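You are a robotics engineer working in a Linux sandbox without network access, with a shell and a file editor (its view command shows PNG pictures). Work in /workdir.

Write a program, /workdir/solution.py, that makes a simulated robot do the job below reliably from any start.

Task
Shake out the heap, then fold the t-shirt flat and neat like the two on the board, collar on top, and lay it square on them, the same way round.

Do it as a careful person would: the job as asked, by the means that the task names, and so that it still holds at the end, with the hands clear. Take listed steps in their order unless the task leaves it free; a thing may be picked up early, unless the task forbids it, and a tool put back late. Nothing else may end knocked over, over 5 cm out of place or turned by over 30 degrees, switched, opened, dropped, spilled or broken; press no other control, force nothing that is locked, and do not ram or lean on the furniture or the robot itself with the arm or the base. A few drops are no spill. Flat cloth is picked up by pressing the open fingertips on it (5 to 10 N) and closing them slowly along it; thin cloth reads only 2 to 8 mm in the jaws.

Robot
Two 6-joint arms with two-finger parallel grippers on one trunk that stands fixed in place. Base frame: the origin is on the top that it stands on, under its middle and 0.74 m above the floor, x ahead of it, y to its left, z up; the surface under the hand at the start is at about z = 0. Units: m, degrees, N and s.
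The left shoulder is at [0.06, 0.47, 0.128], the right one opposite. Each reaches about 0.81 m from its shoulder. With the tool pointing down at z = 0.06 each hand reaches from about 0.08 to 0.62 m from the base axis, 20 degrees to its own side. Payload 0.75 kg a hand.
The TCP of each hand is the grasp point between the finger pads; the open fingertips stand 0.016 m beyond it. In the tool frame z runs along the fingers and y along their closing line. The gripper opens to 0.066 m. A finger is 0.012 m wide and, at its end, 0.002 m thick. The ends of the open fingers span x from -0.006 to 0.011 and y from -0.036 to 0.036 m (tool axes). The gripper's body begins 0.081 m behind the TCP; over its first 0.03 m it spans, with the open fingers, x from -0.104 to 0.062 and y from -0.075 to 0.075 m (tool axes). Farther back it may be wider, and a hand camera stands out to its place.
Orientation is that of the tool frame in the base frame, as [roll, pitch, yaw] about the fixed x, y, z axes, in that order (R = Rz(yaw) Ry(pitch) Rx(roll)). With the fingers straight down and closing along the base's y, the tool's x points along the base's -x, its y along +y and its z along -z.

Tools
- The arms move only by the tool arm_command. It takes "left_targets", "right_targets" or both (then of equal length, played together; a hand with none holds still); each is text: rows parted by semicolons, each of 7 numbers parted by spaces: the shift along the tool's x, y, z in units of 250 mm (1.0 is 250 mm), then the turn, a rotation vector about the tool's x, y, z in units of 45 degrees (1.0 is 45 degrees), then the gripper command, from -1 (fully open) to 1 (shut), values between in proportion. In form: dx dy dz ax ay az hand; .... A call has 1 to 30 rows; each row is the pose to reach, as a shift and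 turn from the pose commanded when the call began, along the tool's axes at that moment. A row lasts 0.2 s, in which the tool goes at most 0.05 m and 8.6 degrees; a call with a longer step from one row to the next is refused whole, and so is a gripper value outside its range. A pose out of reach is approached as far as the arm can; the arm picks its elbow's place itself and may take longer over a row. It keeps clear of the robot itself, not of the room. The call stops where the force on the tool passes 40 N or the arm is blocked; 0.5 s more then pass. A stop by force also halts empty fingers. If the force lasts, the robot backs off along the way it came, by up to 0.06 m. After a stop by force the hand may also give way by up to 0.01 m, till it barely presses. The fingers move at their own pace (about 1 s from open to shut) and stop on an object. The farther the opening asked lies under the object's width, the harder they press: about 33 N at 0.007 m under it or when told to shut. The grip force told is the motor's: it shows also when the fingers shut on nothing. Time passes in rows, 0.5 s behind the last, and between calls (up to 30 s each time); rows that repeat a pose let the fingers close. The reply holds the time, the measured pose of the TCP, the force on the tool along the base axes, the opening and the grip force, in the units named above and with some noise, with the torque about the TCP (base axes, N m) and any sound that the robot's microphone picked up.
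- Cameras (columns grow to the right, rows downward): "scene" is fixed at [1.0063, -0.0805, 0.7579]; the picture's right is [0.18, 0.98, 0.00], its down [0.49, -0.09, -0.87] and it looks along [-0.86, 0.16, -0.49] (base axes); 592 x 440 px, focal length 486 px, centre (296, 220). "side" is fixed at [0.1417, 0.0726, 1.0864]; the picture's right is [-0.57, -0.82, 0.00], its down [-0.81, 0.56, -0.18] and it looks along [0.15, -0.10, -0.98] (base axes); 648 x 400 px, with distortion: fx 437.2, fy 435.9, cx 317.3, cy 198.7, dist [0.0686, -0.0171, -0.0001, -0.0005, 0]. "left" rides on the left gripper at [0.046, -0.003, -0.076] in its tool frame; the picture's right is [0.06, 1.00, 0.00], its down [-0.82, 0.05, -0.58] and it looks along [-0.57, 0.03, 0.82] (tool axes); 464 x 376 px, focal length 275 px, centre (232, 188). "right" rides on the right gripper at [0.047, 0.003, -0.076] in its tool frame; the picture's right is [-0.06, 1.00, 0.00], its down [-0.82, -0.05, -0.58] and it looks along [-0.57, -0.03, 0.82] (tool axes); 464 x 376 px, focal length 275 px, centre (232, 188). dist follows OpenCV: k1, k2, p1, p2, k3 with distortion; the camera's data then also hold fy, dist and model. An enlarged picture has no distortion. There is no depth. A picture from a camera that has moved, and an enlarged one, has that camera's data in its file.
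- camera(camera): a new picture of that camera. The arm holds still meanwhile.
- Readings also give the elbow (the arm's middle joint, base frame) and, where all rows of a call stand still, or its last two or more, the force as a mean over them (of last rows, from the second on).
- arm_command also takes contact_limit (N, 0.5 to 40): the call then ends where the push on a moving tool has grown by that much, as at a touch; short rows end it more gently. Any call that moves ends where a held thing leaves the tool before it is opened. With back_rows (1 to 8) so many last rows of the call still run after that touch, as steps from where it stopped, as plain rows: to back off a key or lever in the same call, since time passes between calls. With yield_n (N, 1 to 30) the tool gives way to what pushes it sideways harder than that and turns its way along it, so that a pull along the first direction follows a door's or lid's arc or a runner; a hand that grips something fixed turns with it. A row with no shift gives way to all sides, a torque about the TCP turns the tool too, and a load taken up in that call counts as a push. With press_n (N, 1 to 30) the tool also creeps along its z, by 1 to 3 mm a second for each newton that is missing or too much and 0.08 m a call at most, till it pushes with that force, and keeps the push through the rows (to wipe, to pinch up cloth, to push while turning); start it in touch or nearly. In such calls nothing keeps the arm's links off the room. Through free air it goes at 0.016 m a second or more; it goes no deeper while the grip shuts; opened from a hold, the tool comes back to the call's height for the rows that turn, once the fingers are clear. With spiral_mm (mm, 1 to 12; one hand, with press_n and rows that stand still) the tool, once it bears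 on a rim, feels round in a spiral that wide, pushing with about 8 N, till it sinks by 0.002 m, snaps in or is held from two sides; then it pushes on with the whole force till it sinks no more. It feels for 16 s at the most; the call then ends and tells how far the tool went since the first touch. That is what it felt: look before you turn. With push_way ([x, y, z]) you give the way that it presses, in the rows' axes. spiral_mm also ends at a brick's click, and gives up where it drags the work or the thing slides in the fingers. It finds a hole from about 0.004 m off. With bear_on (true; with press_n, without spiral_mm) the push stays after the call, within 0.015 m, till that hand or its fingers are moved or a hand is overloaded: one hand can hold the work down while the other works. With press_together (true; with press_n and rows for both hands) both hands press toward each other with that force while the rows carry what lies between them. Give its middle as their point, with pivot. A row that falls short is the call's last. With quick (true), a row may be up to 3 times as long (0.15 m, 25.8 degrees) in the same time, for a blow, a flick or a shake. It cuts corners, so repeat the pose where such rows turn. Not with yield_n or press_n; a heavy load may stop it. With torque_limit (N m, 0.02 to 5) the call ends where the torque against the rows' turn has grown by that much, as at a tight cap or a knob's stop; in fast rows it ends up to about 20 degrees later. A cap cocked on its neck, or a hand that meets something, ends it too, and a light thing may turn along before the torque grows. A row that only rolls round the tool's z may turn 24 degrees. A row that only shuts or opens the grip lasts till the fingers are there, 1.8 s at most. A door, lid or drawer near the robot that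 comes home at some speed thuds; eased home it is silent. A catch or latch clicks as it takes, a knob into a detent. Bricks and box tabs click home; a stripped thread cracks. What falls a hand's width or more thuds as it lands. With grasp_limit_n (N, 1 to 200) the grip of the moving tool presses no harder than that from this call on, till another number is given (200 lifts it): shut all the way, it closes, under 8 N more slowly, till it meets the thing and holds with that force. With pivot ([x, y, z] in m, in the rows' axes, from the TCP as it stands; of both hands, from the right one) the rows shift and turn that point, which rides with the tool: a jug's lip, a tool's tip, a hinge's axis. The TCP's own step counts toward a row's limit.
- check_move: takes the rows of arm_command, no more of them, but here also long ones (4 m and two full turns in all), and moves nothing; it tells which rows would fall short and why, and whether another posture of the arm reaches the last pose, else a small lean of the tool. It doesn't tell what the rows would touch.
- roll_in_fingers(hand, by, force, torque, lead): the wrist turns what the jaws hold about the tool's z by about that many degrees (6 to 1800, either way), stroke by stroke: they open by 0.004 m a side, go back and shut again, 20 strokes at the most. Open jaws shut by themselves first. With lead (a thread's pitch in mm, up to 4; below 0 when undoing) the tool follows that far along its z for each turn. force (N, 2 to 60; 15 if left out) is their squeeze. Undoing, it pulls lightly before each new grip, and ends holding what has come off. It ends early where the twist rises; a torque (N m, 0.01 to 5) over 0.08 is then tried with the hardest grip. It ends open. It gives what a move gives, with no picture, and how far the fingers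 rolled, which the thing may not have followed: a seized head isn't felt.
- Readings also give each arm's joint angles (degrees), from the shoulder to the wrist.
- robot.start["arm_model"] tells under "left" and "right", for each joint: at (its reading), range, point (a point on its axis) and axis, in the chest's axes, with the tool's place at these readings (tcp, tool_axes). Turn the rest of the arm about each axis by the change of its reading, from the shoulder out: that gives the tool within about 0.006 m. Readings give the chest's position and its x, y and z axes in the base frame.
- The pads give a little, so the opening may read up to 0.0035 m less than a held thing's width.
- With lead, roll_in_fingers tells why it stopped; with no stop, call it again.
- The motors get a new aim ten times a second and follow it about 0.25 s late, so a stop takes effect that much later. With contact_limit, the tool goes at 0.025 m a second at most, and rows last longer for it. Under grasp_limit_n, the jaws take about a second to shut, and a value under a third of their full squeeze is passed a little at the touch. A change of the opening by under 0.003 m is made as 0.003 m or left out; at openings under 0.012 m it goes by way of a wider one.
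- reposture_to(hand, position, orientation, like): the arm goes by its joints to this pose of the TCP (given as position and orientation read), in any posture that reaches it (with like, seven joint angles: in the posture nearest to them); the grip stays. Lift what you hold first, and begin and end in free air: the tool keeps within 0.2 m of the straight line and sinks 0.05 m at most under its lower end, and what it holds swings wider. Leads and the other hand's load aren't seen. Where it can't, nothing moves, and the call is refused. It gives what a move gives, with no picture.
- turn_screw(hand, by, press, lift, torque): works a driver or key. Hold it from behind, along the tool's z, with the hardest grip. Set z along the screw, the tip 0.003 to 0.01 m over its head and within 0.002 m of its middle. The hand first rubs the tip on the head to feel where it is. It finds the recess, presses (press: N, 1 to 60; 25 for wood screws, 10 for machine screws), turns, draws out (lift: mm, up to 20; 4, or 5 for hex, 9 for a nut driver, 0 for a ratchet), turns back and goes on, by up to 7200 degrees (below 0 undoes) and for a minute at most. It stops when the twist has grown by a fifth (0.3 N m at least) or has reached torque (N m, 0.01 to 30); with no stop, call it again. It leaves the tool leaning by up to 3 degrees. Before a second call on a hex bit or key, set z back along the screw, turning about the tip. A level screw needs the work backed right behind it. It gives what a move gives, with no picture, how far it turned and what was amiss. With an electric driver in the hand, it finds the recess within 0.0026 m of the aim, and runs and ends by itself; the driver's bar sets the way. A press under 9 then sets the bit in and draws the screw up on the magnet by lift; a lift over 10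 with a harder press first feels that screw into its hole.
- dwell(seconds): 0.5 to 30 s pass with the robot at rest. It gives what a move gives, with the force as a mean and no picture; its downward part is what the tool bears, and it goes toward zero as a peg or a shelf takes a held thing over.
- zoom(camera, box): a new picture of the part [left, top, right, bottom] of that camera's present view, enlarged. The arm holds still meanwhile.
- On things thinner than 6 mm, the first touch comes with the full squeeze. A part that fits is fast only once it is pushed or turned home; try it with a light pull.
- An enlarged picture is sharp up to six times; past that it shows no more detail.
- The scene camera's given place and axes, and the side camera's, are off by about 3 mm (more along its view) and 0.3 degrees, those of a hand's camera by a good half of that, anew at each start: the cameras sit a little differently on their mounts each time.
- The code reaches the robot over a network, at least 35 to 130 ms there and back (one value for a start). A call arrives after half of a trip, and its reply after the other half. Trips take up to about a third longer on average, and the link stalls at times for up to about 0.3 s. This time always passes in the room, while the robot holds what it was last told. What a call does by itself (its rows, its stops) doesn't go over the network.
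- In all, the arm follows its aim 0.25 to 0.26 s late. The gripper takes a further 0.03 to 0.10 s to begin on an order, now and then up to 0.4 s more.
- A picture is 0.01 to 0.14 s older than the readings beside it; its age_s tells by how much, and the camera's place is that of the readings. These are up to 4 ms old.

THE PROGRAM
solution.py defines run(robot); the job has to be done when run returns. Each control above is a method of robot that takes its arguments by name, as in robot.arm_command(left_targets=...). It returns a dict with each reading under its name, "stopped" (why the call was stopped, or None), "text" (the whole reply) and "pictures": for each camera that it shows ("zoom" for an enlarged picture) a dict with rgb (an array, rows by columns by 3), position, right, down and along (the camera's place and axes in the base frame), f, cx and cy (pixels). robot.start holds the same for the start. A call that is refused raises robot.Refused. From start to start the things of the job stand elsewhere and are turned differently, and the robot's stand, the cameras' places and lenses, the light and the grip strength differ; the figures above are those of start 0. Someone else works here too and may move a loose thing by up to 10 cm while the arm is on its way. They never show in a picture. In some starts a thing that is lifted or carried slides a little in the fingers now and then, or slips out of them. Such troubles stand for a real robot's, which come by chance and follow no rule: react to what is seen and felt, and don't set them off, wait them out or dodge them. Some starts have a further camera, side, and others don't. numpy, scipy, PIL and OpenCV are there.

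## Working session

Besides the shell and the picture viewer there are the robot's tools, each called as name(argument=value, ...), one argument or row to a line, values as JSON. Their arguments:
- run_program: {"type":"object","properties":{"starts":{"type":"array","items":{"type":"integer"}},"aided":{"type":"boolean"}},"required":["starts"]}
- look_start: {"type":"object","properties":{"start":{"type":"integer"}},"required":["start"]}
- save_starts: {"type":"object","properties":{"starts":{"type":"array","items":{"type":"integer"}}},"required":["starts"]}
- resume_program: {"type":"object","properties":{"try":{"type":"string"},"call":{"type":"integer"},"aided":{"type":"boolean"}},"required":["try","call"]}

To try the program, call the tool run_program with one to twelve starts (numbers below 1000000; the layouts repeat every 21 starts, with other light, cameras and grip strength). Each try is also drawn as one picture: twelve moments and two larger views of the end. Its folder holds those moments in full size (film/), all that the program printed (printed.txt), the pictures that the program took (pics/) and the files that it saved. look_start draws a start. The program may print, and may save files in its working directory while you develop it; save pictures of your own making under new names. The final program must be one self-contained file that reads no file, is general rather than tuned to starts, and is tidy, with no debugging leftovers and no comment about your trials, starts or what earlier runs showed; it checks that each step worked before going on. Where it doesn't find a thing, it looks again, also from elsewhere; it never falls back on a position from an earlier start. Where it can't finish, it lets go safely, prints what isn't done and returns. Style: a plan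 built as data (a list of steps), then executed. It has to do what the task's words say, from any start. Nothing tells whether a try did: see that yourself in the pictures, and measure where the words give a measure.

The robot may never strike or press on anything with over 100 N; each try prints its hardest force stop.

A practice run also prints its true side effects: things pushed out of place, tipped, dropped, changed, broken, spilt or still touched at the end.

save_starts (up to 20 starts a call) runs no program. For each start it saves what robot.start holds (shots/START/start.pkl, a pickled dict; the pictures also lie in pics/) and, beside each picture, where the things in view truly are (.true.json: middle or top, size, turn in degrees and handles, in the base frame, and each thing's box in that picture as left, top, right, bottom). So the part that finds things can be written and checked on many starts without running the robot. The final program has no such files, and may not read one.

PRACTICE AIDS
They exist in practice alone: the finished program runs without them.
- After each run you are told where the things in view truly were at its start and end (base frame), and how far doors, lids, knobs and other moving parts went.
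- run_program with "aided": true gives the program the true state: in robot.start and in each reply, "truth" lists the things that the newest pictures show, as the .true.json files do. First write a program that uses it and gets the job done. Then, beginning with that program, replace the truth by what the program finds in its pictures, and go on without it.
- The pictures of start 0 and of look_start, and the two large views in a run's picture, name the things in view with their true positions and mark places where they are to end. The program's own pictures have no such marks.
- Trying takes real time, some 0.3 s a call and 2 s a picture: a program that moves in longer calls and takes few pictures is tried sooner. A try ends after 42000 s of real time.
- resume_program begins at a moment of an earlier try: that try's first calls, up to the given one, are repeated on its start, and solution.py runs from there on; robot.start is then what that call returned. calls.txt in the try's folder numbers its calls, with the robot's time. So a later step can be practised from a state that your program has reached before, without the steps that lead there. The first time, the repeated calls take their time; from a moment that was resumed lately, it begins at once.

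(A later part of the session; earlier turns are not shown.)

```bash
cd /workdir; cat src/c_eyes.py src/d_shape.py
```

```text
def project(picture, points):
    offset = points - np.asarray(picture['position'])
    depth = np.maximum(offset @ picture['along'], 1e-3)
    x, y = offset @ picture['right'] / depth, offset @ picture['down'] / depth
    if picture.get('dist') is not None:
        k1, k2, p1, p2, k3 = picture['dist']
        r = np.minimum(x * x + y * y, 1.5)
        scale = 1 + k1 * r + k2 * r ** 2 + k3 * r ** 3
        x, y = x * scale + 2 * p1 * x * y + p2 * (r + 2 * x * x), y * scale + p1 * (r + 2 * y * y) + 2 * p2 * x * y
    return picture['f'] * x + picture['cx'], picture.get('fy', picture['f']) * y + picture['cy']


class Sight:
    """A picture laid out on the map at some height, with its light and tint measured against the table's."""

    def __init__(self, picture, height, robot_balls):
        self.eye, self.height = np.asarray(picture['position']), height
        rows, columns = picture['rgb'].shape[:2]
        screen = np.zeros((rows, columns), np.uint8)
        for centre, radius in robot_balls:
            depth = (centre - self.eye) @ picture['along']
            if depth > 0.02:
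                cv2.circle(screen, [int(w) for w in project(picture, centre)], int(picture['f'] * (radius + 0.03) / depth), 1, -1)
        u, v = (np.clip(w - 0.5, -1, 4000).astype(np.float32) for w in project(picture, raised(GRID, height)))
        self.seen = (u > 1) & (u < columns - 2) & (v > 1) & (v < rows - 2)
        image = cv2.remap(picture['rgb'].astype(np.float32), u, v, cv2.INTER_LINEAR, borderMode=cv2.BORDER_REPLICATE)
        image = cv2.GaussianBlur(image, (0, 0), 0.8) + 4
        near = image[self.seen & (distance(GRID, 0) < 0.4)]
        white = np.median(near[near.min(1) >= np.percentile(near.min(1), 60)], 0) if len(near) else np.full(3, 150)
        shade = np.log(image / white)
        self.light = shade.mean(2)
        self.tint = shade - self.light[..., None]
        self.strength = np.linalg.norm(self.tint, axis=2)
        dull = (self.light < -0.45) & (self.strength < 0.35)
        self.clear = self.seen & ~grown(dull & (cv2.remap(screen, u, v, cv2.INTER_NEAREST) > 0), 0.006)

    def coloured(self, tint):
        share = self.tint @ tint / (tint @ tint)
        off = np.linalg.norm(self.tint - share[..., None] * tint, axis=2)
        return self.seen & (share > 0.38) & (off < 0.45 * share * np.linalg.norm(tint)) & (self.light > -2.2)

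    def behind(self, pile, margin):
        """The part of the map that the pile hides, with a margin round it."""
        rays = np.vstack([raised(corners(pile, FOLDED + 2 * margin), z) for z in (0.01, PILE_TOP + 2 * THICKNESS)]) - self.eye
        places = self.eye[:2] + rays[:, :2] * ((self.height - self.eye[2]) / rays[:, 2:])
        return painted(cv2.convexHull(places.astype(np.float32))[:, 0])

    def bare_table(self):
        """The smooth grey surface round the robot's foot."""
        plain = self.seen & (self.strength < 0.075) & (abs(self.light + 0.08) < 0.4)
        for field, blur, limit in ((self.light, 0.9, 0.011), (self.tint[..., 0] - self.tint[..., 2], 2.0, 0.006)):
            plain &= np.hypot(*np.gradient(cv2.GaussianBlur(field, (0, 0), blur))) < limit
        labels, _ = ndimage.label(depth_in(~grown(~grown(plain, 0.003), 0.003)) > 0.014)
        return grown(np.isin(labels, labels[distance(GRID, 0) < 0.22]) & (labels > 0), 0.021)


def closed(mask, by):
    """The mask with its narrow gaps and small holes filled."""
    labels, _ = ndimage.label(depth_in(grown(mask, by)) <= by)
    return mask | (labels == 0) | (np.bincount(labels.ravel()) * CELL ** 2 < 0.006)[labels]


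def blobs(mask, least):
    labels, count = ndimage.label(mask)
    return [labels == i for i in 1 + np.flatnonzero(np.bincount(labels.ravel())[1:] * CELL ** 2 > least)]


def outline(mask):
    contours, _ = cv2.findContours(mask.astype(np.uint8), cv2.RETR_EXTERNAL, cv2.CHAIN_APPROX_NONE)
    return ORIGIN + CELL * max(contours, key=len)[:, 0, ::-1]


class View:
    """The shirt as it lies: where there is cloth, where its print shows, and where there is surely none."""

    def __init__(self, cloth, marks, known, room, height):
        self.cloth, self.marks, self.bare, self.room, self.height = cloth, marks, known & (room > 0) & ~cloth, room, height
        self.middle, self.depth = GRID[cloth].mean(0), depth_in(cloth)


def fused(sights, masks, gap=0):
    """The first camera has its say wherever it has a clear view; the next fills in. Hidden strips are bridged."""
    mask, known = np.zeros((2, CELLS, CELLS), bool)
    for sight, own in zip(sights, masks):
        mask |= own & ~known
        known |= sight.clear
    return closed(mask | (closed(mask, 0.06) & ~known), gap) if gap else mask


class Eyes:
    """Keeps the map of the table and finds the shirt on it."""

    def __init__(self, robot, arms):
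        self.robot, self.arms, self.pile = robot, arms, None
        self.cameras = [name for name in ('side', 'scene') if name in robot.start['pictures']]

    def sight(self, camera, height=0.005):
        body = [(centre, radius) for a, b, radius in MAST for centre in np.linspace(a, b, 14)]
        for hand in HANDS:
            centres, radii = balls(hand, self.arms.measured(hand)[None])
            body += zip(centres[0], radii)
        return Sight(self.robot.camera(camera=camera)['pictures'][camera], height, body)

    def survey(self):
        """Learn the free table, the cloth's tint and which cloth is the heap."""
        sights = [self.sight(camera) for camera in self.cameras]
        table = largest(fused(sights, [sight.bare_table() for sight in sights], 0.012) | (distance(GRID, 0) < 0.1))
        if area(table) < 0.1:
            raise Trouble('the table is not seen')
        self.top = hull(table)
        inner = depth_in(self.top) > 0.03
        vivid = np.vstack([sight.tint[inner & sight.seen & (sight.light > -1.6) & (sight.strength > 0.4)] for sight in sights])
        if len(vivid) * CELL ** 2 < 0.003:
            raise Trouble('no cloth is seen')
        self.tint = np.median(vivid, 0)
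        cloth = fused(sights, [sight.coloured(self.tint) for sight in sights])
        things = [blob for blob in blobs(closed(cloth, 0.008), 0.004) if area(blob & inner) > 0.004]
        if not things:
            raise Trouble('no heap is seen')
        heap = min(things, key=lambda blob: distance(GRID[blob].mean(0), SHOULDER['right'][:2]))
        self.elsewhere = grown(np.any([np.zeros_like(heap), *blobs(cloth & ~heap, 0.001)], 0), 0.015)
        table = closed(table | (grown(heap, 0.05) & self.top), 0.012) & (distance(GRID, 0) > MAST[0][2])
        self.room, self.sweep = depth_in(table), depth_in(table | ~inner)
        self.arms.room = [(self.sweep, CLUTTER)]

    def note_pile(self, pile):
        self.pile = pile
        free = (self.arms.room[0][0] > 0) | (distance(GRID, pile.origin) < 0.27)
        self.arms.room = [(depth_in(free), CLUTTER), (depth_in(~painted(corners(pile, FOLDED))), PILE_TOP - 0.01)]

    def has_moved(self, view):
        """Whether the table now shows where the view has cloth."""
        return area(self.look(view.height).bare & (view.depth > 0.012)) > 0.0015

    def look(self, height=0.005):
        sights = [self.sight(camera, height) for camera in self.cameras]
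        for sight in sights if self.pile else ():
            sight.seen &= ~sight.behind(self.pile, 0.012)
            sight.clear &= sight.seen
        known = np.any([sight.clear for sight in sights], 0)
        cloth = fused(sights, [sight.coloured(self.tint) & ~self.elsewhere for sight in sights], 0.008)
        cloth = largest(cloth, cloth & self.top)
        if area(cloth) < 0.004:
            raise Trouble('the shirt is not seen')
        white = fused(sights, [sight.clear & (sight.light > -0.45) & (sight.strength < 0.2) for sight in sights])
        return View(cloth, white & (depth_in(cloth & (self.room > 0.012)) > 0.008), known, self.room, height)


def inside(polygon, points):
    """How deep the points lie in a polygon and its mirror image."""
    contour = polygon.astype(np.float32)
    return np.array([cv2.pointPolygonTest(contour, (abs(float(s)), float(t)), True) for s, t in points])


SAMPLES = lattice(0.31, 0.29, 0.0125)
IN_BODY = inside(np.vstack([BODY, (-0.1, 0.2), (-0.1, HEM)]), SAMPLES)
IN_SLEEVE = inside(SLEEVE, SAMPLES) > 0
SLEEVE_SWING = (distance(np.column_stack([abs(SAMPLES[:, 0]), SAMPLES[:, 1]]), (0.15, 0.125)) < 0.135) & (abs(SAMPLES[:, 0]) > 0.135)
WEIGHTS = np.select([IN_BODY > 0, IN_SLEEVE, SLEEVE_SWING, IN_BODY > -0.06], [1, 0.6, 0, -1])


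class Tip:
    """A corner of the cloth: where to pinch it, the way into the cloth, how far it stands out, and its two straight edges.
    Only the hem has square corners with two long edges."""

    def __init__(self, grip, inward, boldness=0.0, edges=((0, 0), (0, 0))):
        self.grip, self.inward, self.boldness = grip, inward, boldness
        self.skew, self.leg = abs(unit(edges).prod(0).sum()), distance(edges, 0).min()
        self.is_square = self.skew < 0.27 and self.leg > 0.06
        self.is_hem = self.is_square and self.leg > 0.135


def span_hem(view, a, b):
    """Whether two corners are about square and joined by a straight edge as long as the hem."""
    depths = lookup(view.depth, np.linspace(a.grip, b.grip, 12)[1:-1])
    straight = depths.min() > 0.006 and depths.max() < 0.045
    return straight and max(a.skew, b.skew) < 0.42 and min(a.leg, b.leg) > 0.075 and 0.225 < distance(a.grip, b.grip) < 0.33


def straight_start(line):
    """The longest straight stretch at the start of a line."""
    for end in range(8, len(line)):
        if from_segment(line[:end], line[0], line[end]).max() > 0.011:
            return line[end - 1] - line[0]
    return line[-1] - line[0]


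def tips(view):
    """The corners of the outline that can be pinched on the free table, the boldest first."""
    edge = outline(depth_in(view.depth > 0.004) > -0.004)[::2]
    cloth = GRID[::2, ::2][view.cloth[::2, ::2]]
    apart = distance(edge[:, None], cloth)
    boldness = sum(0.5 - (apart < radius).sum(1) * (2 * CELL) ** 2 / (np.pi * radius ** 2) for radius in (0.04, 0.08))
    places, found = [], []
    for i in np.argsort(-boldness):
        if boldness[i] > 0.12 and all(distance(edge[i], place) > 0.07 for place in places):
            places.append(edge[i])
            inward = unit(cloth[apart[i] < 0.05].mean(0) - edge[i])
            grips = edge[i] + np.outer(INSET + np.arange(0, 0.031, 0.005), inward)
            edges = [straight_start(np.roll(edge, -i, 0)), straight_start(np.roll(edge, -i - 1, 0)[::-1])]
            found += [Tip(grip, inward, boldness[i], edges) for grip in grips[lookup(view.room, grips) > 0.012][:1]]
    return found


class Shirt(Frame):
    """The shirt's pattern laid over a view, and how well it fits. It is sought near a frame, if one is given.
    The part that would lie in the unseen region is known to be gathered or folded in."""

    def __init__(self, view, near, unseen):
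        evidence = cv2.GaussianBlur((view.cloth * 1.0 - view.bare) * ~unseen, (0, 0), 2)
        used = WEIGHTS != 0

        def rate(place):
            return lookup(evidence, place(SAMPLES[used])) @ WEIGHTS[used] / (WEIGHTS[used] > 0).sum()

        def fitted(frame):
            frame, _ = best_frame(rate, frame.origin, frame.angle + np.arange(-15, 16, 3), 0.048, 0.012)
            return best_frame(rate, frame.origin, frame.angle + np.arange(-3, 3.1, 1), 0.009, 0.003)

        def merit(fit):
            frame, rating = fit
            return rating + (np.clip(3 * frame.local(self.marks.mean(0))[1], -0.15, 0.15) if self.face_up else 0)

        self.marks = GRID[view.marks]
        self.face_up = area(view.marks) > 0.0005
        first = fitted(near or best_frame(rate, view.middle, range(0, 360, 10), 0.06, 0.02)[0])
        turned = fitted(Frame(first[0].place((0, HEM + COLLAR)), first[0].angle + 180))
        frame, _ = first if merit(first) + 0.15 * (near is not None) >= merit(turned) else turned
        super().__init__(frame.origin, frame.angle)
        places = self.place(SAMPLES)
        cloth, bare = lookup(view.cloth, places), lookup(view.bare, places)
        counted = ~lookup(unseen, places)
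        body = (IN_BODY > 0) & counted
        self.shown = body.sum() / (IN_BODY > 0).sum() + 0.3 * (near is not None)
        self.lacking = (bare & body).sum() / body.sum()
        self.covered = (cloth & body).sum() / body.sum()
        self.stray = (cloth & (lookup(view.room, places) > 0) & counted & (IN_BODY < -0.015) & ~SLEEVE_SWING).sum() / body.sum()
        rim = abs(view.depth - INSET + 0.004) < 0.002
        self.rim, self.cramped = self.local(GRID[rim]), np.maximum(0.05 - view.room[rim], 0)

    def is_open(self):
        return self.shown > 0.82 and self.lacking < 0.2 and self.covered > 0.7 and self.stray < 0.03

    def side_grips(self, side, inboard):
        """Where to pinch the hem and, that much nearer the neck than usual, the shoulder on one side."""
        hem, shoulder = (SIDE_GRIPS + [(0, 0), (-inboard, 0.3 * inboard)]) * (side, 1)
        outward = 0.7 * self.rim @ unit((side, -1))
        grips = self.rim[[np.argmin(distance(self.rim, hem) - outward), np.argmin(distance(self.rim, shoulder) + 1.5 * self.cramped)]]
        require((distance(grips, [hem, shoulder]) < (0.09, 0.07)).all(), 'the edge of the shirt is not there')
        return self.place(grips)


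def borders(view, frame, axis, lines):
    """Where the cloth begins and ends along one axis of the frame, on lines at those places on the other axis."""
    along = np.arange(-0.3, 0.3, 0.001)
    covered = lookup(view.cloth, frame.origin + along[:, None, None] * frame.axes[axis] + np.outer(lines, frame.axes[1 - axis]))
    return np.array([along[covered.argmax(0)], along[::-1][covered[::-1].argmax(0)]])


def lettering(marks, about):
    """The frame of the print, which is turned by about that angle: along its line of letters, and over the number below."""
    def line(angle):
        ts = marks @ heading(angle)
        return ts[ts >= np.median(ts)]

    angle = min(about + np.arange(-40, 40.1, 0.5), key=lambda angle: line(angle).std())
    s, t = Frame((0, 0), angle).local(marks).T
    level = np.percentile(line(angle), (2, 98)).mean()
    number = s[t <= max(level - 0.02, t.min())]
    return Frame(Frame((0, 0), angle).place((np.percentile(number, (2, 98)).mean(), level)), angle)
```

```bash
cd /workdir; cat src/e_hands.py src/f_board.py
```

```text
TRAIL, RUN_UP = 0.48, 0.27  # it takes that far to trail the shirt, and to lay the doubled shirt down
PARK = {'left': pose((0.31, 0.52, 0.28), opening=JAWS), 'right': pose((0.27, -0.48, 0.28), opening=JAWS)}


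def stop(places, speed=0.25, turn=0, point=(0, 0)):
    """A place for each hand on a route. The jaws turn by turn, and the fingers point that many degrees aside."""
    return dict(places=places, speed=speed, turn=turn, point=np.asarray(point))


def line_turn(before, after):
    """How far the line between the hands turns."""
    return wrap(bearing(np.subtract(after['left'][:2], after['right'][:2])) - bearing(np.subtract(before['left'][:2], before['right'][:2])))


def abreast(frame, width, t, z):
    """Places for the two hands side by side in a frame, each at its own t and z if two are given."""
    return dict(zip(HANDS, raised(frame.place(np.column_stack([(-width / 2, width / 2), np.broadcast_to(t, 2)])), z)))


def lengthwise(frame, s, ts, z):
    """Places for the two hands one behind the other in a frame, each at its own t."""
    return {hand: raised(frame.place((s, t)), z) for hand, t in zip(HANDS, ts)}


def standing(hand, place, ways, leans, opening):
    """Poses at a place for jaws that close along each of the ways, with the fingers pointing that many degrees to its left."""
    closing = raised(heading(ways), 0)
    fingers = Rotation.from_rotvec(closing * np.asarray(leans)[:, None], degrees=True).apply((0, 0, -1))
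    return poses_from(hand, place, np.stack([np.cross(closing, fingers), closing, fingers], -1), opening)


class Hands:
    """Pinches, carries and lets go of cloth, in poses that keep clear of the robot and the room."""

    def __init__(self, arms, eyes):
        self.arms, self.eyes = arms, eyes

    def holding(self):
        return [hand for hand in HANDS if self.arms.holds(hand)]

    def check(self, hands):
        if not all(self.arms.holds(hand) for hand in hands):
            raise Slip('the cloth slipped out')

    def cheapest(self, options):
        """Of each hand's poses with their costs, the cheapest with room to spare, and the cost."""
        short = {}
        for hand, (poses, costs) in options.items():
            gap = clearance(hand, poses, self.arms.room)
            costs = costs + 60 * np.maximum(0.025 - gap, 0) + 1000 * (gap < 0)
            best = np.argsort(costs)[:24]
            short[hand] = poses[best], costs[best]
        picks = np.array(list(itertools.product(*(range(len(costs)) for _, costs in short.values()))))
        poses = {hand: short[hand][0][picks[:, i]] for i, hand in enumerate(short)}
        total = sum(short[hand][1][picks[:, i]] for i, hand in enumerate(short))
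        if len(short) == 2:
            gap = gap_between(poses)
            total = total + 60 * np.maximum(0.04 - gap, 0) + 1000 * (gap < 0.012)
        if total.min() >= 1000:
            raise Trouble('there is no room for the hands')
        return {hand: poses[hand][total.argmin()] for hand in poses}, total.min()

    def pinches(self, targets, ends=None, turn=0, leeway=90, surface=0.0, kept=(), flips=(0, 180)):
        """Poses that pinch at each hand's (place, way of closing) and can go on, turning, to its end; and their cost."""
        options = {hand: (self.arms.aim[hand][None], np.zeros(1)) for hand in kept}
        for hand, (place, way) in targets.items():
            twist, lean, flip = np.array(list(itertools.product(range(-leeway, leeway + 1, 15), range(-45, 46, 9), flips))).T
            poses = standing(hand, raised(place[:2], surface + 0.004), bearing(way) + twist + flip, lean, PINCH)
            later = poses[:, ROLL] - turn + (wrap(azimuth(hand, ends[hand]) - azimuth(hand, place)) if ends else 0)
            options[hand] = poses, abs(twist) / 35 + abs(lean) / 25 + (poses[:, ROLL] / 130) ** 2 + (later / 130) ** 4
        poses, cost = self.cheapest(options)
        return {hand: poses[hand] for hand in targets}, cost

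    def pinch(self, poses, view):
        """Press the open fingertips on the cloth and shut them, once it is sure that the cloth still lies as in the view."""
        high, low = ({hand: changed(p, z=p[Z] + height) for hand, p in poses.items()} for height in (0.15, 0.035))
        self.arms.move(*self.release(poses), leg(high, 0.7, swing=True), leg(low, 0.4))
        if view and not self.holding() and self.eyes.has_moved(view):
            raise Miss('the shirt was moved')
        down = {hand: changed(p, xy=2 * p[:2] - self.arms.measured(hand)[:2], z=p[Z] + 0.006) for hand, p in poses.items()}
        shut = {hand: changed(p, opening=0) for hand, p in down.items()}
        with contextlib.suppress(Trouble):
            self.arms.move(leg(down, 0.1), leg(down, 0.1, rows=4), leg(shut, 0.1), press_n=7)
        if set(poses) - set(self.holding()):
            raise Miss('a pinch caught no cloth')

    def route(self, stops, start=None):
        """Legs through the stops, and their cost. The jaws of two hands turn with the line between them."""
        last, legs, total = dict(start or self.arms.aim), [], 0
        twisted = dict.fromkeys(HANDS, 0)
        tilt, share, twist = np.array(list(itertools.product(range(-48, 121, 3), (0, 0.5, 1), (0, -20, 20, -45, 45, -80, 80, -120, 120)))).T
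        for places, speed, turn, point in (s.values() for s in stops):
            options, rolls = {}, {}
            for hand, place in places.items():
                lean, forward = Frame((0, 0), azimuth(hand, place)).local(point)
                rolls[hand] = last[hand][ROLL] - twisted[hand] + wrap(azimuth(hand, place) - azimuth(hand, last[hand])) - turn
                poses = changed(np.tile(pose(place), (len(tilt), 1)), tilt=tilt, lean=lean * share, roll=rolls[hand] + twist)
                costs = abs(twist) / 30 + abs(tilt - last[hand][TILT]) / 90 + abs(lean) * (1 - share) / 35
                options[hand] = poses, costs + abs(tilt - forward - max(200 * place[Z] - 40, 0)) / 35
            poses, cost = self.cheapest(options)
            twisted.update({hand: poses[hand][ROLL] - rolls[hand] for hand in poses})
            legs.append(leg(poses, speed))
            last.update(poses)
            total += cost
        return legs, total

    def carry(self, stops, exact=False):
        """Carry the cloth through the stops. To end exactly, halt short of the last and make up for how far the arms are off."""
        legs, _ = self.route(stops)
        if exact:
            before, last = [self.arms.aim, *(stretch['poses'] for stretch in legs)][-2:]
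            legs[-1] = dict(legs[-1], poses={hand: p + (before[hand] - p) * 0.03 / distance(before[hand][:3], p[:3]) for hand, p in last.items()})
            self.arms.move(*legs)
            taut = unit(self.arms.aim['left'][:3] - self.arms.aim['right'][:3]) * (len(last) == 2)
            for hand, p in last.items():
                off = self.arms.aim[hand][:3] - self.arms.measured(hand)[:3]
                p[:3] += off - (off @ taut) * taut
            legs = [leg(last, 0.1)]
        self.arms.move(*legs)
        self.check(stops[0]['places'])

    def hoist(self, places):
        """Lift the cloth, let it hang from the places, and shake it."""
        now = {hand: self.arms.aim[hand][:3] for hand in places}
        turn = line_turn(now, places) if len(places) == 2 else 0
        clear = {hand: raised(p[:2], max(p[Z], 0.16)) for hand, p in now.items()}
        half = {hand: (clear[hand] + places[hand]) / 2 for hand in places}
        for hand, place in half.items():
            place[:2] += heading(azimuth(hand, place)) * max(0.23 - distance(place[:2], SHOULDER[hand][:2]), 0)
        legs, _ = self.route([stop(clear, 0.35), stop(half, 0.5, turn / 2), stop(places, 0.5, turn / 2)])
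        up = legs[-1]['poses']
        down = {hand: changed(p, z=p[Z] - 0.12) for hand, p in up.items()}
        self.arms.move(*legs, *[leg(down, 0.7), leg(up, 0.7)] * 2)
        self.check(places)

    def release(self, hands):
        """Legs that open the jaws and rise out of the cloth."""
        here = {hand: changed(self.arms.aim[hand], opening=max(self.arms.aim[hand][OPENING], PINCH)) for hand in hands}
        legs = [leg(here)] if any(self.arms.aim[hand][OPENING] == 0 for hand in hands) else []
        if any(p[Z] < 0.15 for p in here.values()):
            back = {hand: p - pose(0.035 * tool_axes(hand, p[None])[0, :, 2] - (0, 0, 0.005)) for hand, p in here.items()}
            legs += [leg(back, 0.2), leg({hand: changed(p, z=max(p[Z], 0.17)) for hand, p in back.items()}, 0.6)]
        return legs

    def park(self, hands=HANDS):
        """Let go and get out of the cameras' way."""
        if any(distance(self.arms.aim[hand][:3], PARK[hand][:3]) > 0.01 for hand in hands):
            self.arms.move(*self.release(hands), leg({hand: PARK[hand] for hand in hands}, 0.7, swing=True))


class Sites:
    """Finds the places on the table that leave the most room for each piece of work."""

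    def __init__(self, eyes):
        self.room, self.sweep = eyes.room, eyes.sweep
        self.off_robot = 4 * np.min([distance(GRID, 0) - MAST[0][2], *(distance(GRID, foot[:2]) - 0.08 for foot in SHOULDER.values())], 0)
        self.access = {hand: self.access_map(hand) for hand in HANDS}
        self.reach = {hand: 0.75 - distance(GRID, SHOULDER[hand][:2]) for hand in HANDS}
        self.middle = GRID.reshape(-1, 2)[np.min([self.room, *self.access.values()], 0).argmax()]

    def access_map(self, hand):
        """How deep each place lies in the part of the table where the hand can pinch."""
        places = raised(GRID[3::6, 3::6].reshape(-1, 2), 0.005)
        good = np.zeros(len(places), bool)
        for tilt, roll in ((0, 0), (0, 90), (20, 0), (40, 0)):
            good |= clearance(hand, np.hstack([places, np.tile((tilt, 0, roll, 0), (len(places), 1))]), []) > 0
        return np.minimum(2 * depth_in(np.kron(good.reshape(CELLS // 6, -1), np.ones((6, 6))) > 0), self.room - 0.015)

    def roomiest(self, needs, angles, reach):
        """The frame that best meets needs of (map, local places, least depth), and the margin that is left."""
        def rate(place):
            margins = [lookup(field, place(points)).min(1) - least for field, points, least in needs]
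            return -0.01 * np.log(np.exp(np.divide(margins, -0.01).clip(-50, 50)).sum(0))

        frame, _ = best_frame(rate, self.middle, angles, reach, 0.025)
        return best_frame(rate, frame.origin, frame.angle + np.arange(-6, 7, 3), 0.02, 0.005)

    @functools.cache
    def lane(self, hand):
        """Where one hand can trail the shirt along the table. It ends at the origin, and t runs to the tail."""
        tail = lattice(0.06, 0.09, 0.045) + (0, TRAIL - 0.02)
        return self.roomiest([(self.room, np.vstack([tail, lattice(0.05, 0.1, 0.05) + (0, 0.18)]), 0), (self.room, (0, 0), 0.03),
                              (self.access[hand], (0, 0), 0), (self.reach[hand], (0, TRAIL), 0.02),
                              (self.access[other(hand)], tail, 0)], range(-70, 1, 10) if hand == 'left' else range(40, 111, 10), 0.4)[0]

    def drawing_needs(self, width, run):
        """What it takes for both hands, that far apart, to draw the shirt that far to the origin."""
        needs = [(self.off_robot, lattice(width / 2, 0.1, 0.02) + (0, 0.1), 0), (self.sweep, lattice(0.16, 0.15, 0.05) + (0, 0.2), -0.025)]
        for hand, s in zip(HANDS, (-width / 2, width / 2)):
            needs += [(self.access[hand], (s, 0), 0), (self.room, (s, 0), 0), (self.reach[hand], (s, run), 0.02),
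                      (-3 * self.reach[hand], lattice(0.01, 0.15, 0.05) + (s, 0.2), -3 * 0.58)]
        return needs

    @functools.cache
    def landing(self, width):
        """Where both hands can draw the shirt out. They end on either side of the origin, and t runs to the tail."""
        corner = (0.24 if width < 0.33 else 0.15, 0.28)
        needs = [(self.sweep, np.add(corner, [(0, 0), (0, 0.12)]), 0.01), (self.room, (-0.154, 0.31), 0.005), (self.sweep, (0.15, 0.3), 0.05),
                 (self.access['right'], corner, 0), (self.access['left'], [corner, (-0.15, 0.28)], 0)]
        return self.roomiest(needs + self.drawing_needs(width, 0.36), range(5, 46, 10), 0.25)[0]

    def runway(self):
        """Where the shirt can be drawn out by its hem, to be taken by its middle or by its right side next."""
        hem, shoulder = SIDE_GRIPS - (0, SIDE_GRIPS[0, 1])
        needs = [(self.sweep, lattice(SIDE, 0.04, 0.04) + (0, 0.4), -0.02), (self.access['left'], [hem, (-0.145, 0.21)], 0.01),
                 (self.access['right'], shoulder, 0.01), (self.sweep, shoulder, 0.055)]
        return self.roomiest(needs + self.drawing_needs(HEM_HOLD, 0.36), range(-15, 46, 10), 0.25)[0]

    def berth(self):
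        """Where the shirt can lie flat, its hem toward the left arm, so that both its sides can be pinched."""
        body = lattice(0.16, 0.22, 0.04) + (0, MIDWAY)
        needs = [(self.off_robot, body, 0), (self.sweep, np.vstack([body, (0.25, 0.12)]), -0.015), (2 * self.room, 0.9 * body, 0.03)]
        needs += [(self.access[hand], [(s, MIDWAY), end], 0.02) for hand, s, end in zip(HANDS, (-0.14, 0.14), SIDE_GRIPS)]
        return self.roomiest(needs, range(-75, -34, 10), 0.15)[0]

    def pocket(self):
        """Where the doubled shirt can be laid, clear of the bay. The origin is the middle of its fold."""
        off_bay = depth_in(~painted(corners(BAY, BOARD)))
        piece = np.vstack([lattice(SIDE, 0.1, 0.04) + (0, 0.1), (0.26, 0.15)])
        needs = [(off_bay, piece, 0.015), (self.off_robot, piece, 0), (self.sweep, np.vstack([piece, lattice(0.12, 0.01, 0.04) + (0, RUN_UP)]), -0.01),
                 (self.room, [(-0.09, 0), (-0.09, 0.16), (-0.04, FOLDED[1])], 0), (self.reach['left'], (-0.145, RUN_UP), 0.08),
                 (-self.reach['left'], (-0.145, 0), -0.52), (self.access['right'], (0.145, 0), 0)]
        needs += [(self.access[hand], (SIDE_FOLD, t), 0.02) for hand, t in zip(HANDS, FOLD_GRIPS)]
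        return self.roomiest(needs, range(-50, -9, 10), 0.25)[0]
SHOWN, TAPER = np.array([0.205, 0.231]), 0.06  # the pile's outline, which narrows toward its lower end
NAME = 0.018  # the line of letters lies that far above the middle of a folded shirt
STEPS = np.arange(14) * 0.015  # how far a stroke has gone
DRIFT = 0.12  # a stroke may go astray by that share of its length
DRAG_FORCE, GYRATION = 7, 0.155  # friction holds the board back as if at that radius
LOOKOUT = pose((0.06, 0.135, 0.4), tilt=52, roll=150, opening=JAWS)  # the left hand's camera looks down on the bay


class Glimpse:
    """The pile as a camera shows it near where it is expected: the rays to its outline and the places of its print."""

    def __init__(self, sight, tint, expected, margin, fingertips=None):
        self.eye, self.pivot = sight.eye, fingertips
        searched = sight.seen & sight.behind(expected, margin)
        red = sight.coloured(tint) & searched
        self.cloth = largest(closed(red, 0.012), red)
        require(area(self.cloth) > 0.008, 'the pile is not seen')
        self.marks = GRID[(depth_in(self.cloth) > 0.008) & (sight.light > -0.45) & (sight.strength < 0.2)]
        edge = outline(self.cloth)[::2]
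        fingers = grown(depth_in((sight.light < -0.75) & (sight.strength < 0.25)) > 0.018, 0.022)
        hidden = ~searched | (~sight.clear if fingertips is None else fingers)
        self.rays = raised(edge[~lookup(grown(hidden, 0.006), edge)], sight.height) - sight.eye

    def places(self, rays, height, tilt=(0, 0, 0)):
        """Where rays meet a level. A hand is turned by an unknown tilt about its fingertips."""
        eye = self.eye
        if self.pivot is not None:
            turn = Rotation.from_rotvec(tilt)
            eye, rays = self.pivot + turn.apply(eye - self.pivot), turn.apply(rays)
        return eye[:2] + rays[:, :2] * ((height - eye[2]) / rays[:, 2:])

    def rough_frame(self):
        """The print lies toward the hem."""
        require(len(self.marks) > 20, 'the way round of the pile is not seen')
        middle, _, angle = cv2.minAreaRect(GRID[self.cloth].astype(np.float32))
        away = bearing(middle - self.marks.mean(0))
        return Frame(middle, away + wrap(angle - away, 90))


def outside(glimpses, pile, top, size=SHOWN, tilt=(0, 0, 0)):
    """How far each ray passes outside the pile, along s and along t, at the level where it comes closest."""
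    levels = [np.vstack([glimpse.places(glimpse.rays, height, tilt) for glimpse in glimpses]) for height in np.linspace(0.018, top - 0.01, 3)]
    local = pile.local(levels)
    off = abs(local) - size / 2 + np.maximum(-local[..., 1:], 0) * (TAPER, 0)
    return off[off.max(2).argmin(0), np.arange(off.shape[1])]


def fit_pile(glimpses, guess, top):
    """The pile's frame that agrees best with the glimpses, and the tilt of the hand."""
    def off(values):
        return outside(glimpses, Frame(values[:2], values[2]), top, values[3:5], values[5:])

    def misses(values):
        return np.r_[off(values).max(1), (values[3:5] - SHOWN).repeat(20) * 0.3, values[5:] * 0.1]

    require(sum(len(glimpse.rays) for glimpse in glimpses) > 40, 'the pile is not seen')
    values = [*guess.origin, guess.angle, *SHOWN, 0, 0, 0]
    for loss in ('soft_l1', 'cauchy'):
        values = optimize.least_squares(misses, values, loss=loss, f_scale=0.003, x_scale=[1, 1, 300, 1, 1, 3, 3, 3]).x
    fitting = (abs(off(values)) < 0.006) & (off(values) < 0.006).all(1, keepdims=True)
    require(fitting.any(1).mean() > 0.5 and fitting.sum(0).min() > 20, 'the pile is not made out')
    return Frame(values[:2], values[2]), values[5:]


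class Strokes:
    """The ways to drag the board with one hand. A stroke takes a hitch some way, both in the board's own axes, and so
    moves the board along an arc. Places are complex here: t - is."""

    def __init__(self):
        s, t, self.ways = np.transpose([(s, t, way) for s, t in lattice(0.065, 0.08, 0.07) for way in range(0, 360, 15)])
        self.hitches, way = t - 1j * s, np.exp(1j * np.radians(self.ways))
        rates = (self.hitches.conj() * way).imag / (GYRATION ** 2 + abs(self.hitches) ** 2)
        self.turns = rates[:, None] * STEPS
        self.shifts = (way - 1j * rates * self.hitches)[:, None] * STEPS * np.exp(0.5j * self.turns) * np.sinc(self.turns / 2 / np.pi)

    def frames(self, start, kind, steps):
        shifts = self.shifts[kind, :steps + 1]
        return [Frame(start.place((-shift.imag, shift.real)), start.angle + np.degrees(turn)) for shift, turn in zip(shifts, self.turns[kind])]

    def search(self, start, goal, discs):
        """The first strokes (kind, steps) of the best ways to the goal that keep the board off the discs (x, y, radius)."""
        places, angles, costs = np.array([complex(*start.origin)]), np.radians([start.angle]), np.zeros(1)
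        firsts, found = None, []
        for _ in range(4):
            places = places[:, None, None] + np.exp(1j * angles)[:, None, None] * self.shifts
            angles = angles[:, None, None] + self.turns
            facing = np.exp(1j * angles)
            hand = places + facing * self.hitches[:, None]
            lack = np.maximum(abs(abs(hand - complex(*SHOULDER['left'][:2])) - 0.38) - 0.18, 0) + np.maximum(0.11 - abs(hand + 0.01), 0)
            for x, y, radius in discs:
                local = (complex(x, y) - places) / facing
                gap = np.hypot(np.maximum(abs(local.real) - BOARD[1] / 2, 0), np.maximum(abs(local.imag) - BOARD[0] / 2, 0))
                lack += np.maximum(radius + DRIFT * STEPS - gap, 0)
            costs = (costs[:, None, None] + 0.02 + 0.1 * STEPS + 4 * lack.cumsum(2) + (STEPS == 0)).ravel()
            places, angles = places.ravel(), angles.ravel()
            left = np.hypot(abs(places - complex(*goal.origin)), 0.1 * wrap(angles - np.radians(goal.angle), 2 * np.pi))
            best = np.argsort(costs + left)[:30000]
            cells = np.rint(np.column_stack([places[best].real, places[best].imag, 0.25 * angles[best]]) / 0.015)
            best = best[np.sort(np.unique(cells, axis=0, return_index=True)[1])[:600000 // self.turns.size]]
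            firsts = best if firsts is None else firsts[best // self.turns.size]
            places, angles, costs = places[best], angles[best], costs[best]
            found += zip(costs + 3 * left[best], firsts)
        return [divmod(first, len(STEPS)) for first in dict.fromkeys(first for _, first in sorted(found))]


class Board:
    """Finds the board with the pile, and slides it about with the left hand. Only that hand reaches it where it belongs."""

    def __init__(self, arms, eyes, hands):
        self.arms, self.eyes, self.hands = arms, eyes, hands
        self.home, self.top, self.strokes, self.lag = None, PILE_TOP, Strokes(), 0.01

    def glimpse_from(self, there, expected, margin):
        self.arms.move(*self.hands.release(['left']), leg({'left': there}, 0.5, swing=True), leg({'left': there}, rows=2))
        return Glimpse(self.eyes.sight('left', self.top - 0.005), self.eyes.tint, expected, margin, self.arms.measured('left')[:3])

    def glimpse(self, expected, margin, back, height):
        """Look at a place with the left hand's camera, from nearer its shoulder."""
        back = min(back, distance(expected.origin, SHOULDER['left'][:2]) - 0.21)
        spot = Frame(expected.origin, azimuth('left', expected.origin)).place((0, -back))
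        tilt = max(bearing((height + 0.045, back + 0.046)) - 47, -22)
        return self.glimpse_from(pose(raised(spot, height), tilt=tilt, opening=JAWS), expected, margin)

    def from_afar(self, expected, margin):
        """The glimpses of the fixed cameras."""
        self.hands.park()
        glimpses = []
        for camera in self.eyes.cameras:
            with contextlib.suppress(Trouble):
                glimpses.append(Glimpse(self.eyes.sight(camera, self.top - 0.005), self.eyes.tint, expected, margin))
        return glimpses

    def locate(self, expected, margin=0.05):
        """Find the pile near where it is expected: with the fixed cameras and, if they do not make it out, the hand's as well."""
        glimpses = self.from_afar(expected, margin)
        with contextlib.suppress(Trouble):
            return self.eyes.note_pile(fit_pile(glimpses, expected, self.top)[0])
        glimpses += [self.glimpse(expected, margin + 0.03, *view) for view in ((0.2, 0.27), (0.1, 0.27), (0.2, 0.13))]
        self.eyes.note_pile(fit_pile(glimpses, expected, self.top)[0])

    def find(self):
        """Find the pile afresh: first where it was, or where the fixed cameras saw other cloth, then all round behind the mast."""
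        seen = sorted((GRID[blob].mean(0) for blob in blobs(self.eyes.elsewhere & grown(self.eyes.top, 0.1), 0.004)), key=np.linalg.norm)
        guesses = [place for place in seen if distance(place, SHOULDER['left'][:2]) < 0.65][:1]
        guesses += [SHOULDER['left'][:2] + 0.45 * heading(angle) for angle in (-135, -165, -110)]
        for guess in ([self.eyes.pile.origin] if self.eyes.pile else []) + guesses:
            with contextlib.suppress(Trouble):
                middle = GRID[self.glimpse(Frame(guess, 0), 0.15, 0.2, 0.27).cloth].mean(0)
                return self.locate(self.glimpse(Frame(middle, 0), 0.12, 0.2, 0.27).rough_frame())
        raise Trouble('the pile is not found')

    def track(self, expected):
        """Find the pile where it is expected, or else afresh."""
        try:
            self.locate(expected)
        except Trouble:
            self.find()

    def handling(self, kind, frames):
        """The hand's poses for a stroke."""
        hitch, height = self.strokes.hitches[kind], PILE_TOP - 0.008
        ways, leans = np.transpose(list(itertools.product(range(0, 360, 45), (0, -15, 15))))
        poses = np.stack([standing('left', raised(frame.place((-hitch.imag, hitch.real)), height), frame.angle + ways, leans, PINCH)
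                          for frame in frames], 1)
        gaps = clearance('left', poses.reshape(-1, 7), []).reshape(len(poses), -1).min(1)
        best = np.argmin(60 * np.maximum(0.025 - gaps, 0) + abs(leans) / 25 + (poses[:, :, ROLL] ** 2).max(1) / 130 ** 2)
        require(gaps[best] > 0.004, 'the hand has no room')
        return poses[best]

    def stroke(self, poses):
        """Press the fingertips on the pile till they sink no more, and take it along. Overshoot by what the arm lags."""
        above, near = ({'left': changed(poses[0], z=self.top + height)} for height in (0.11, 0.03))
        self.arms.move(*self.hands.release(['left']), leg(above, 0.6, swing=True), leg(near, 0.3))
        poses[:, :2] += self.arms.aim['left'][:2] - self.arms.measured('left')[:2]
        poses[:, Z] = self.top + 0.004
        for _ in range(4):
            self.arms.move(leg({'left': poses[0]}, 0.1), leg({'left': poses[0]}, rows=4), press_n=DRAG_FORCE)
            sunk, poses[:, Z] = poses[0, Z] - self.arms.aim['left'][Z], self.arms.aim['left'][Z]
            if sunk < 0.004:
                break
        way, end = unit(poses[-1, :2] - poses[-2, :2]), self.arms.aim['left'][:2] + poses[-1, :2] - poses[0, :2]
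        poses[:, :2] += end - poses[-1, :2]
        beyond = changed(poses[-1], xy=end + self.lag * way)
        self.arms.move(*(leg({'left': p}, 0.1) for p in [*poses[1:], beyond, beyond]), press_n=DRAG_FORCE)
        self.lag = np.clip(self.lag + (end - self.arms.aim['left'][:2]) @ way, 0.005, 0.03)

    def pat(self, places):
        """Pat the top shirt down at these places of the pile."""
        legs, pile = self.hands.release(['left']), self.eyes.pile
        for place in pile.place(places):
            down = self.hands.pinches({'left': (place, pile.axes[1])}, leeway=0, surface=PILE_TOP)[0]['left']
            down = changed(down, opening=0.05)
            up = {'left': changed(down, z=self.top + 0.05)}
            legs += [leg(up, 0.45), leg({'left': down}, 0.2), leg({'left': down}), leg(up, 0.2)]
        self.arms.move(*legs)

    def judge(self):
        """How much of the print shows on the pile, how far it is off its middle and turned, and along what length cloth juts out."""
        glimpse = self.glimpse_from(LOOKOUT, self.eyes.pile, 0.11)
        require(len(glimpse.marks) > 20, 'the front of the shirt does not show')
        pile, tilt = fit_pile([glimpse], self.eyes.pile, self.top)
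        marks = glimpse.places(raised(glimpse.marks, self.top - 0.005) - glimpse.eye, self.top, tilt)
        name = lettering(marks, pile.angle)
        jutting = 2 * CELL * (outside([glimpse], pile, self.top, FOLDED, tilt).max(1) > 0.02).sum()
        return len(marks) * CELL ** 2, pile.local(name.origin) - (0, NAME), wrap(name.angle - pile.angle), jutting

    def is_at(self, goal, shift, turn):
        return distance(self.eyes.pile.origin, goal.origin) < shift and abs(wrap(self.eyes.pile.angle - goal.angle)) < turn

    def bring(self, goal, shift, turn, cloth=()):
        """Slide the board till it is that near the goal, looking after each stroke. It keeps off the robot and the cloth."""
        discs = [(0, 0, MAST[0][2] + 0.004), (*SHOULDER['left'][:2], 0.118)] + [(*place, 0.008) for place in cloth]
        for _ in range(9):
            if self.is_at(goal, shift, turn):
                return
            for kind, steps in self.strokes.search(self.eyes.pile, goal, discs)[:30]:
                frames = self.strokes.frames(self.eyes.pile, kind, steps)
                with contextlib.suppress(Trouble):
                    poses = self.handling(kind, frames)
                    break
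            else:
                raise Trouble('there is no way to move the board')
            self.stroke(poses)
            self.track(frames[-1])
        require(self.is_at(goal, shift, turn), 'the board does not get to its place')
```

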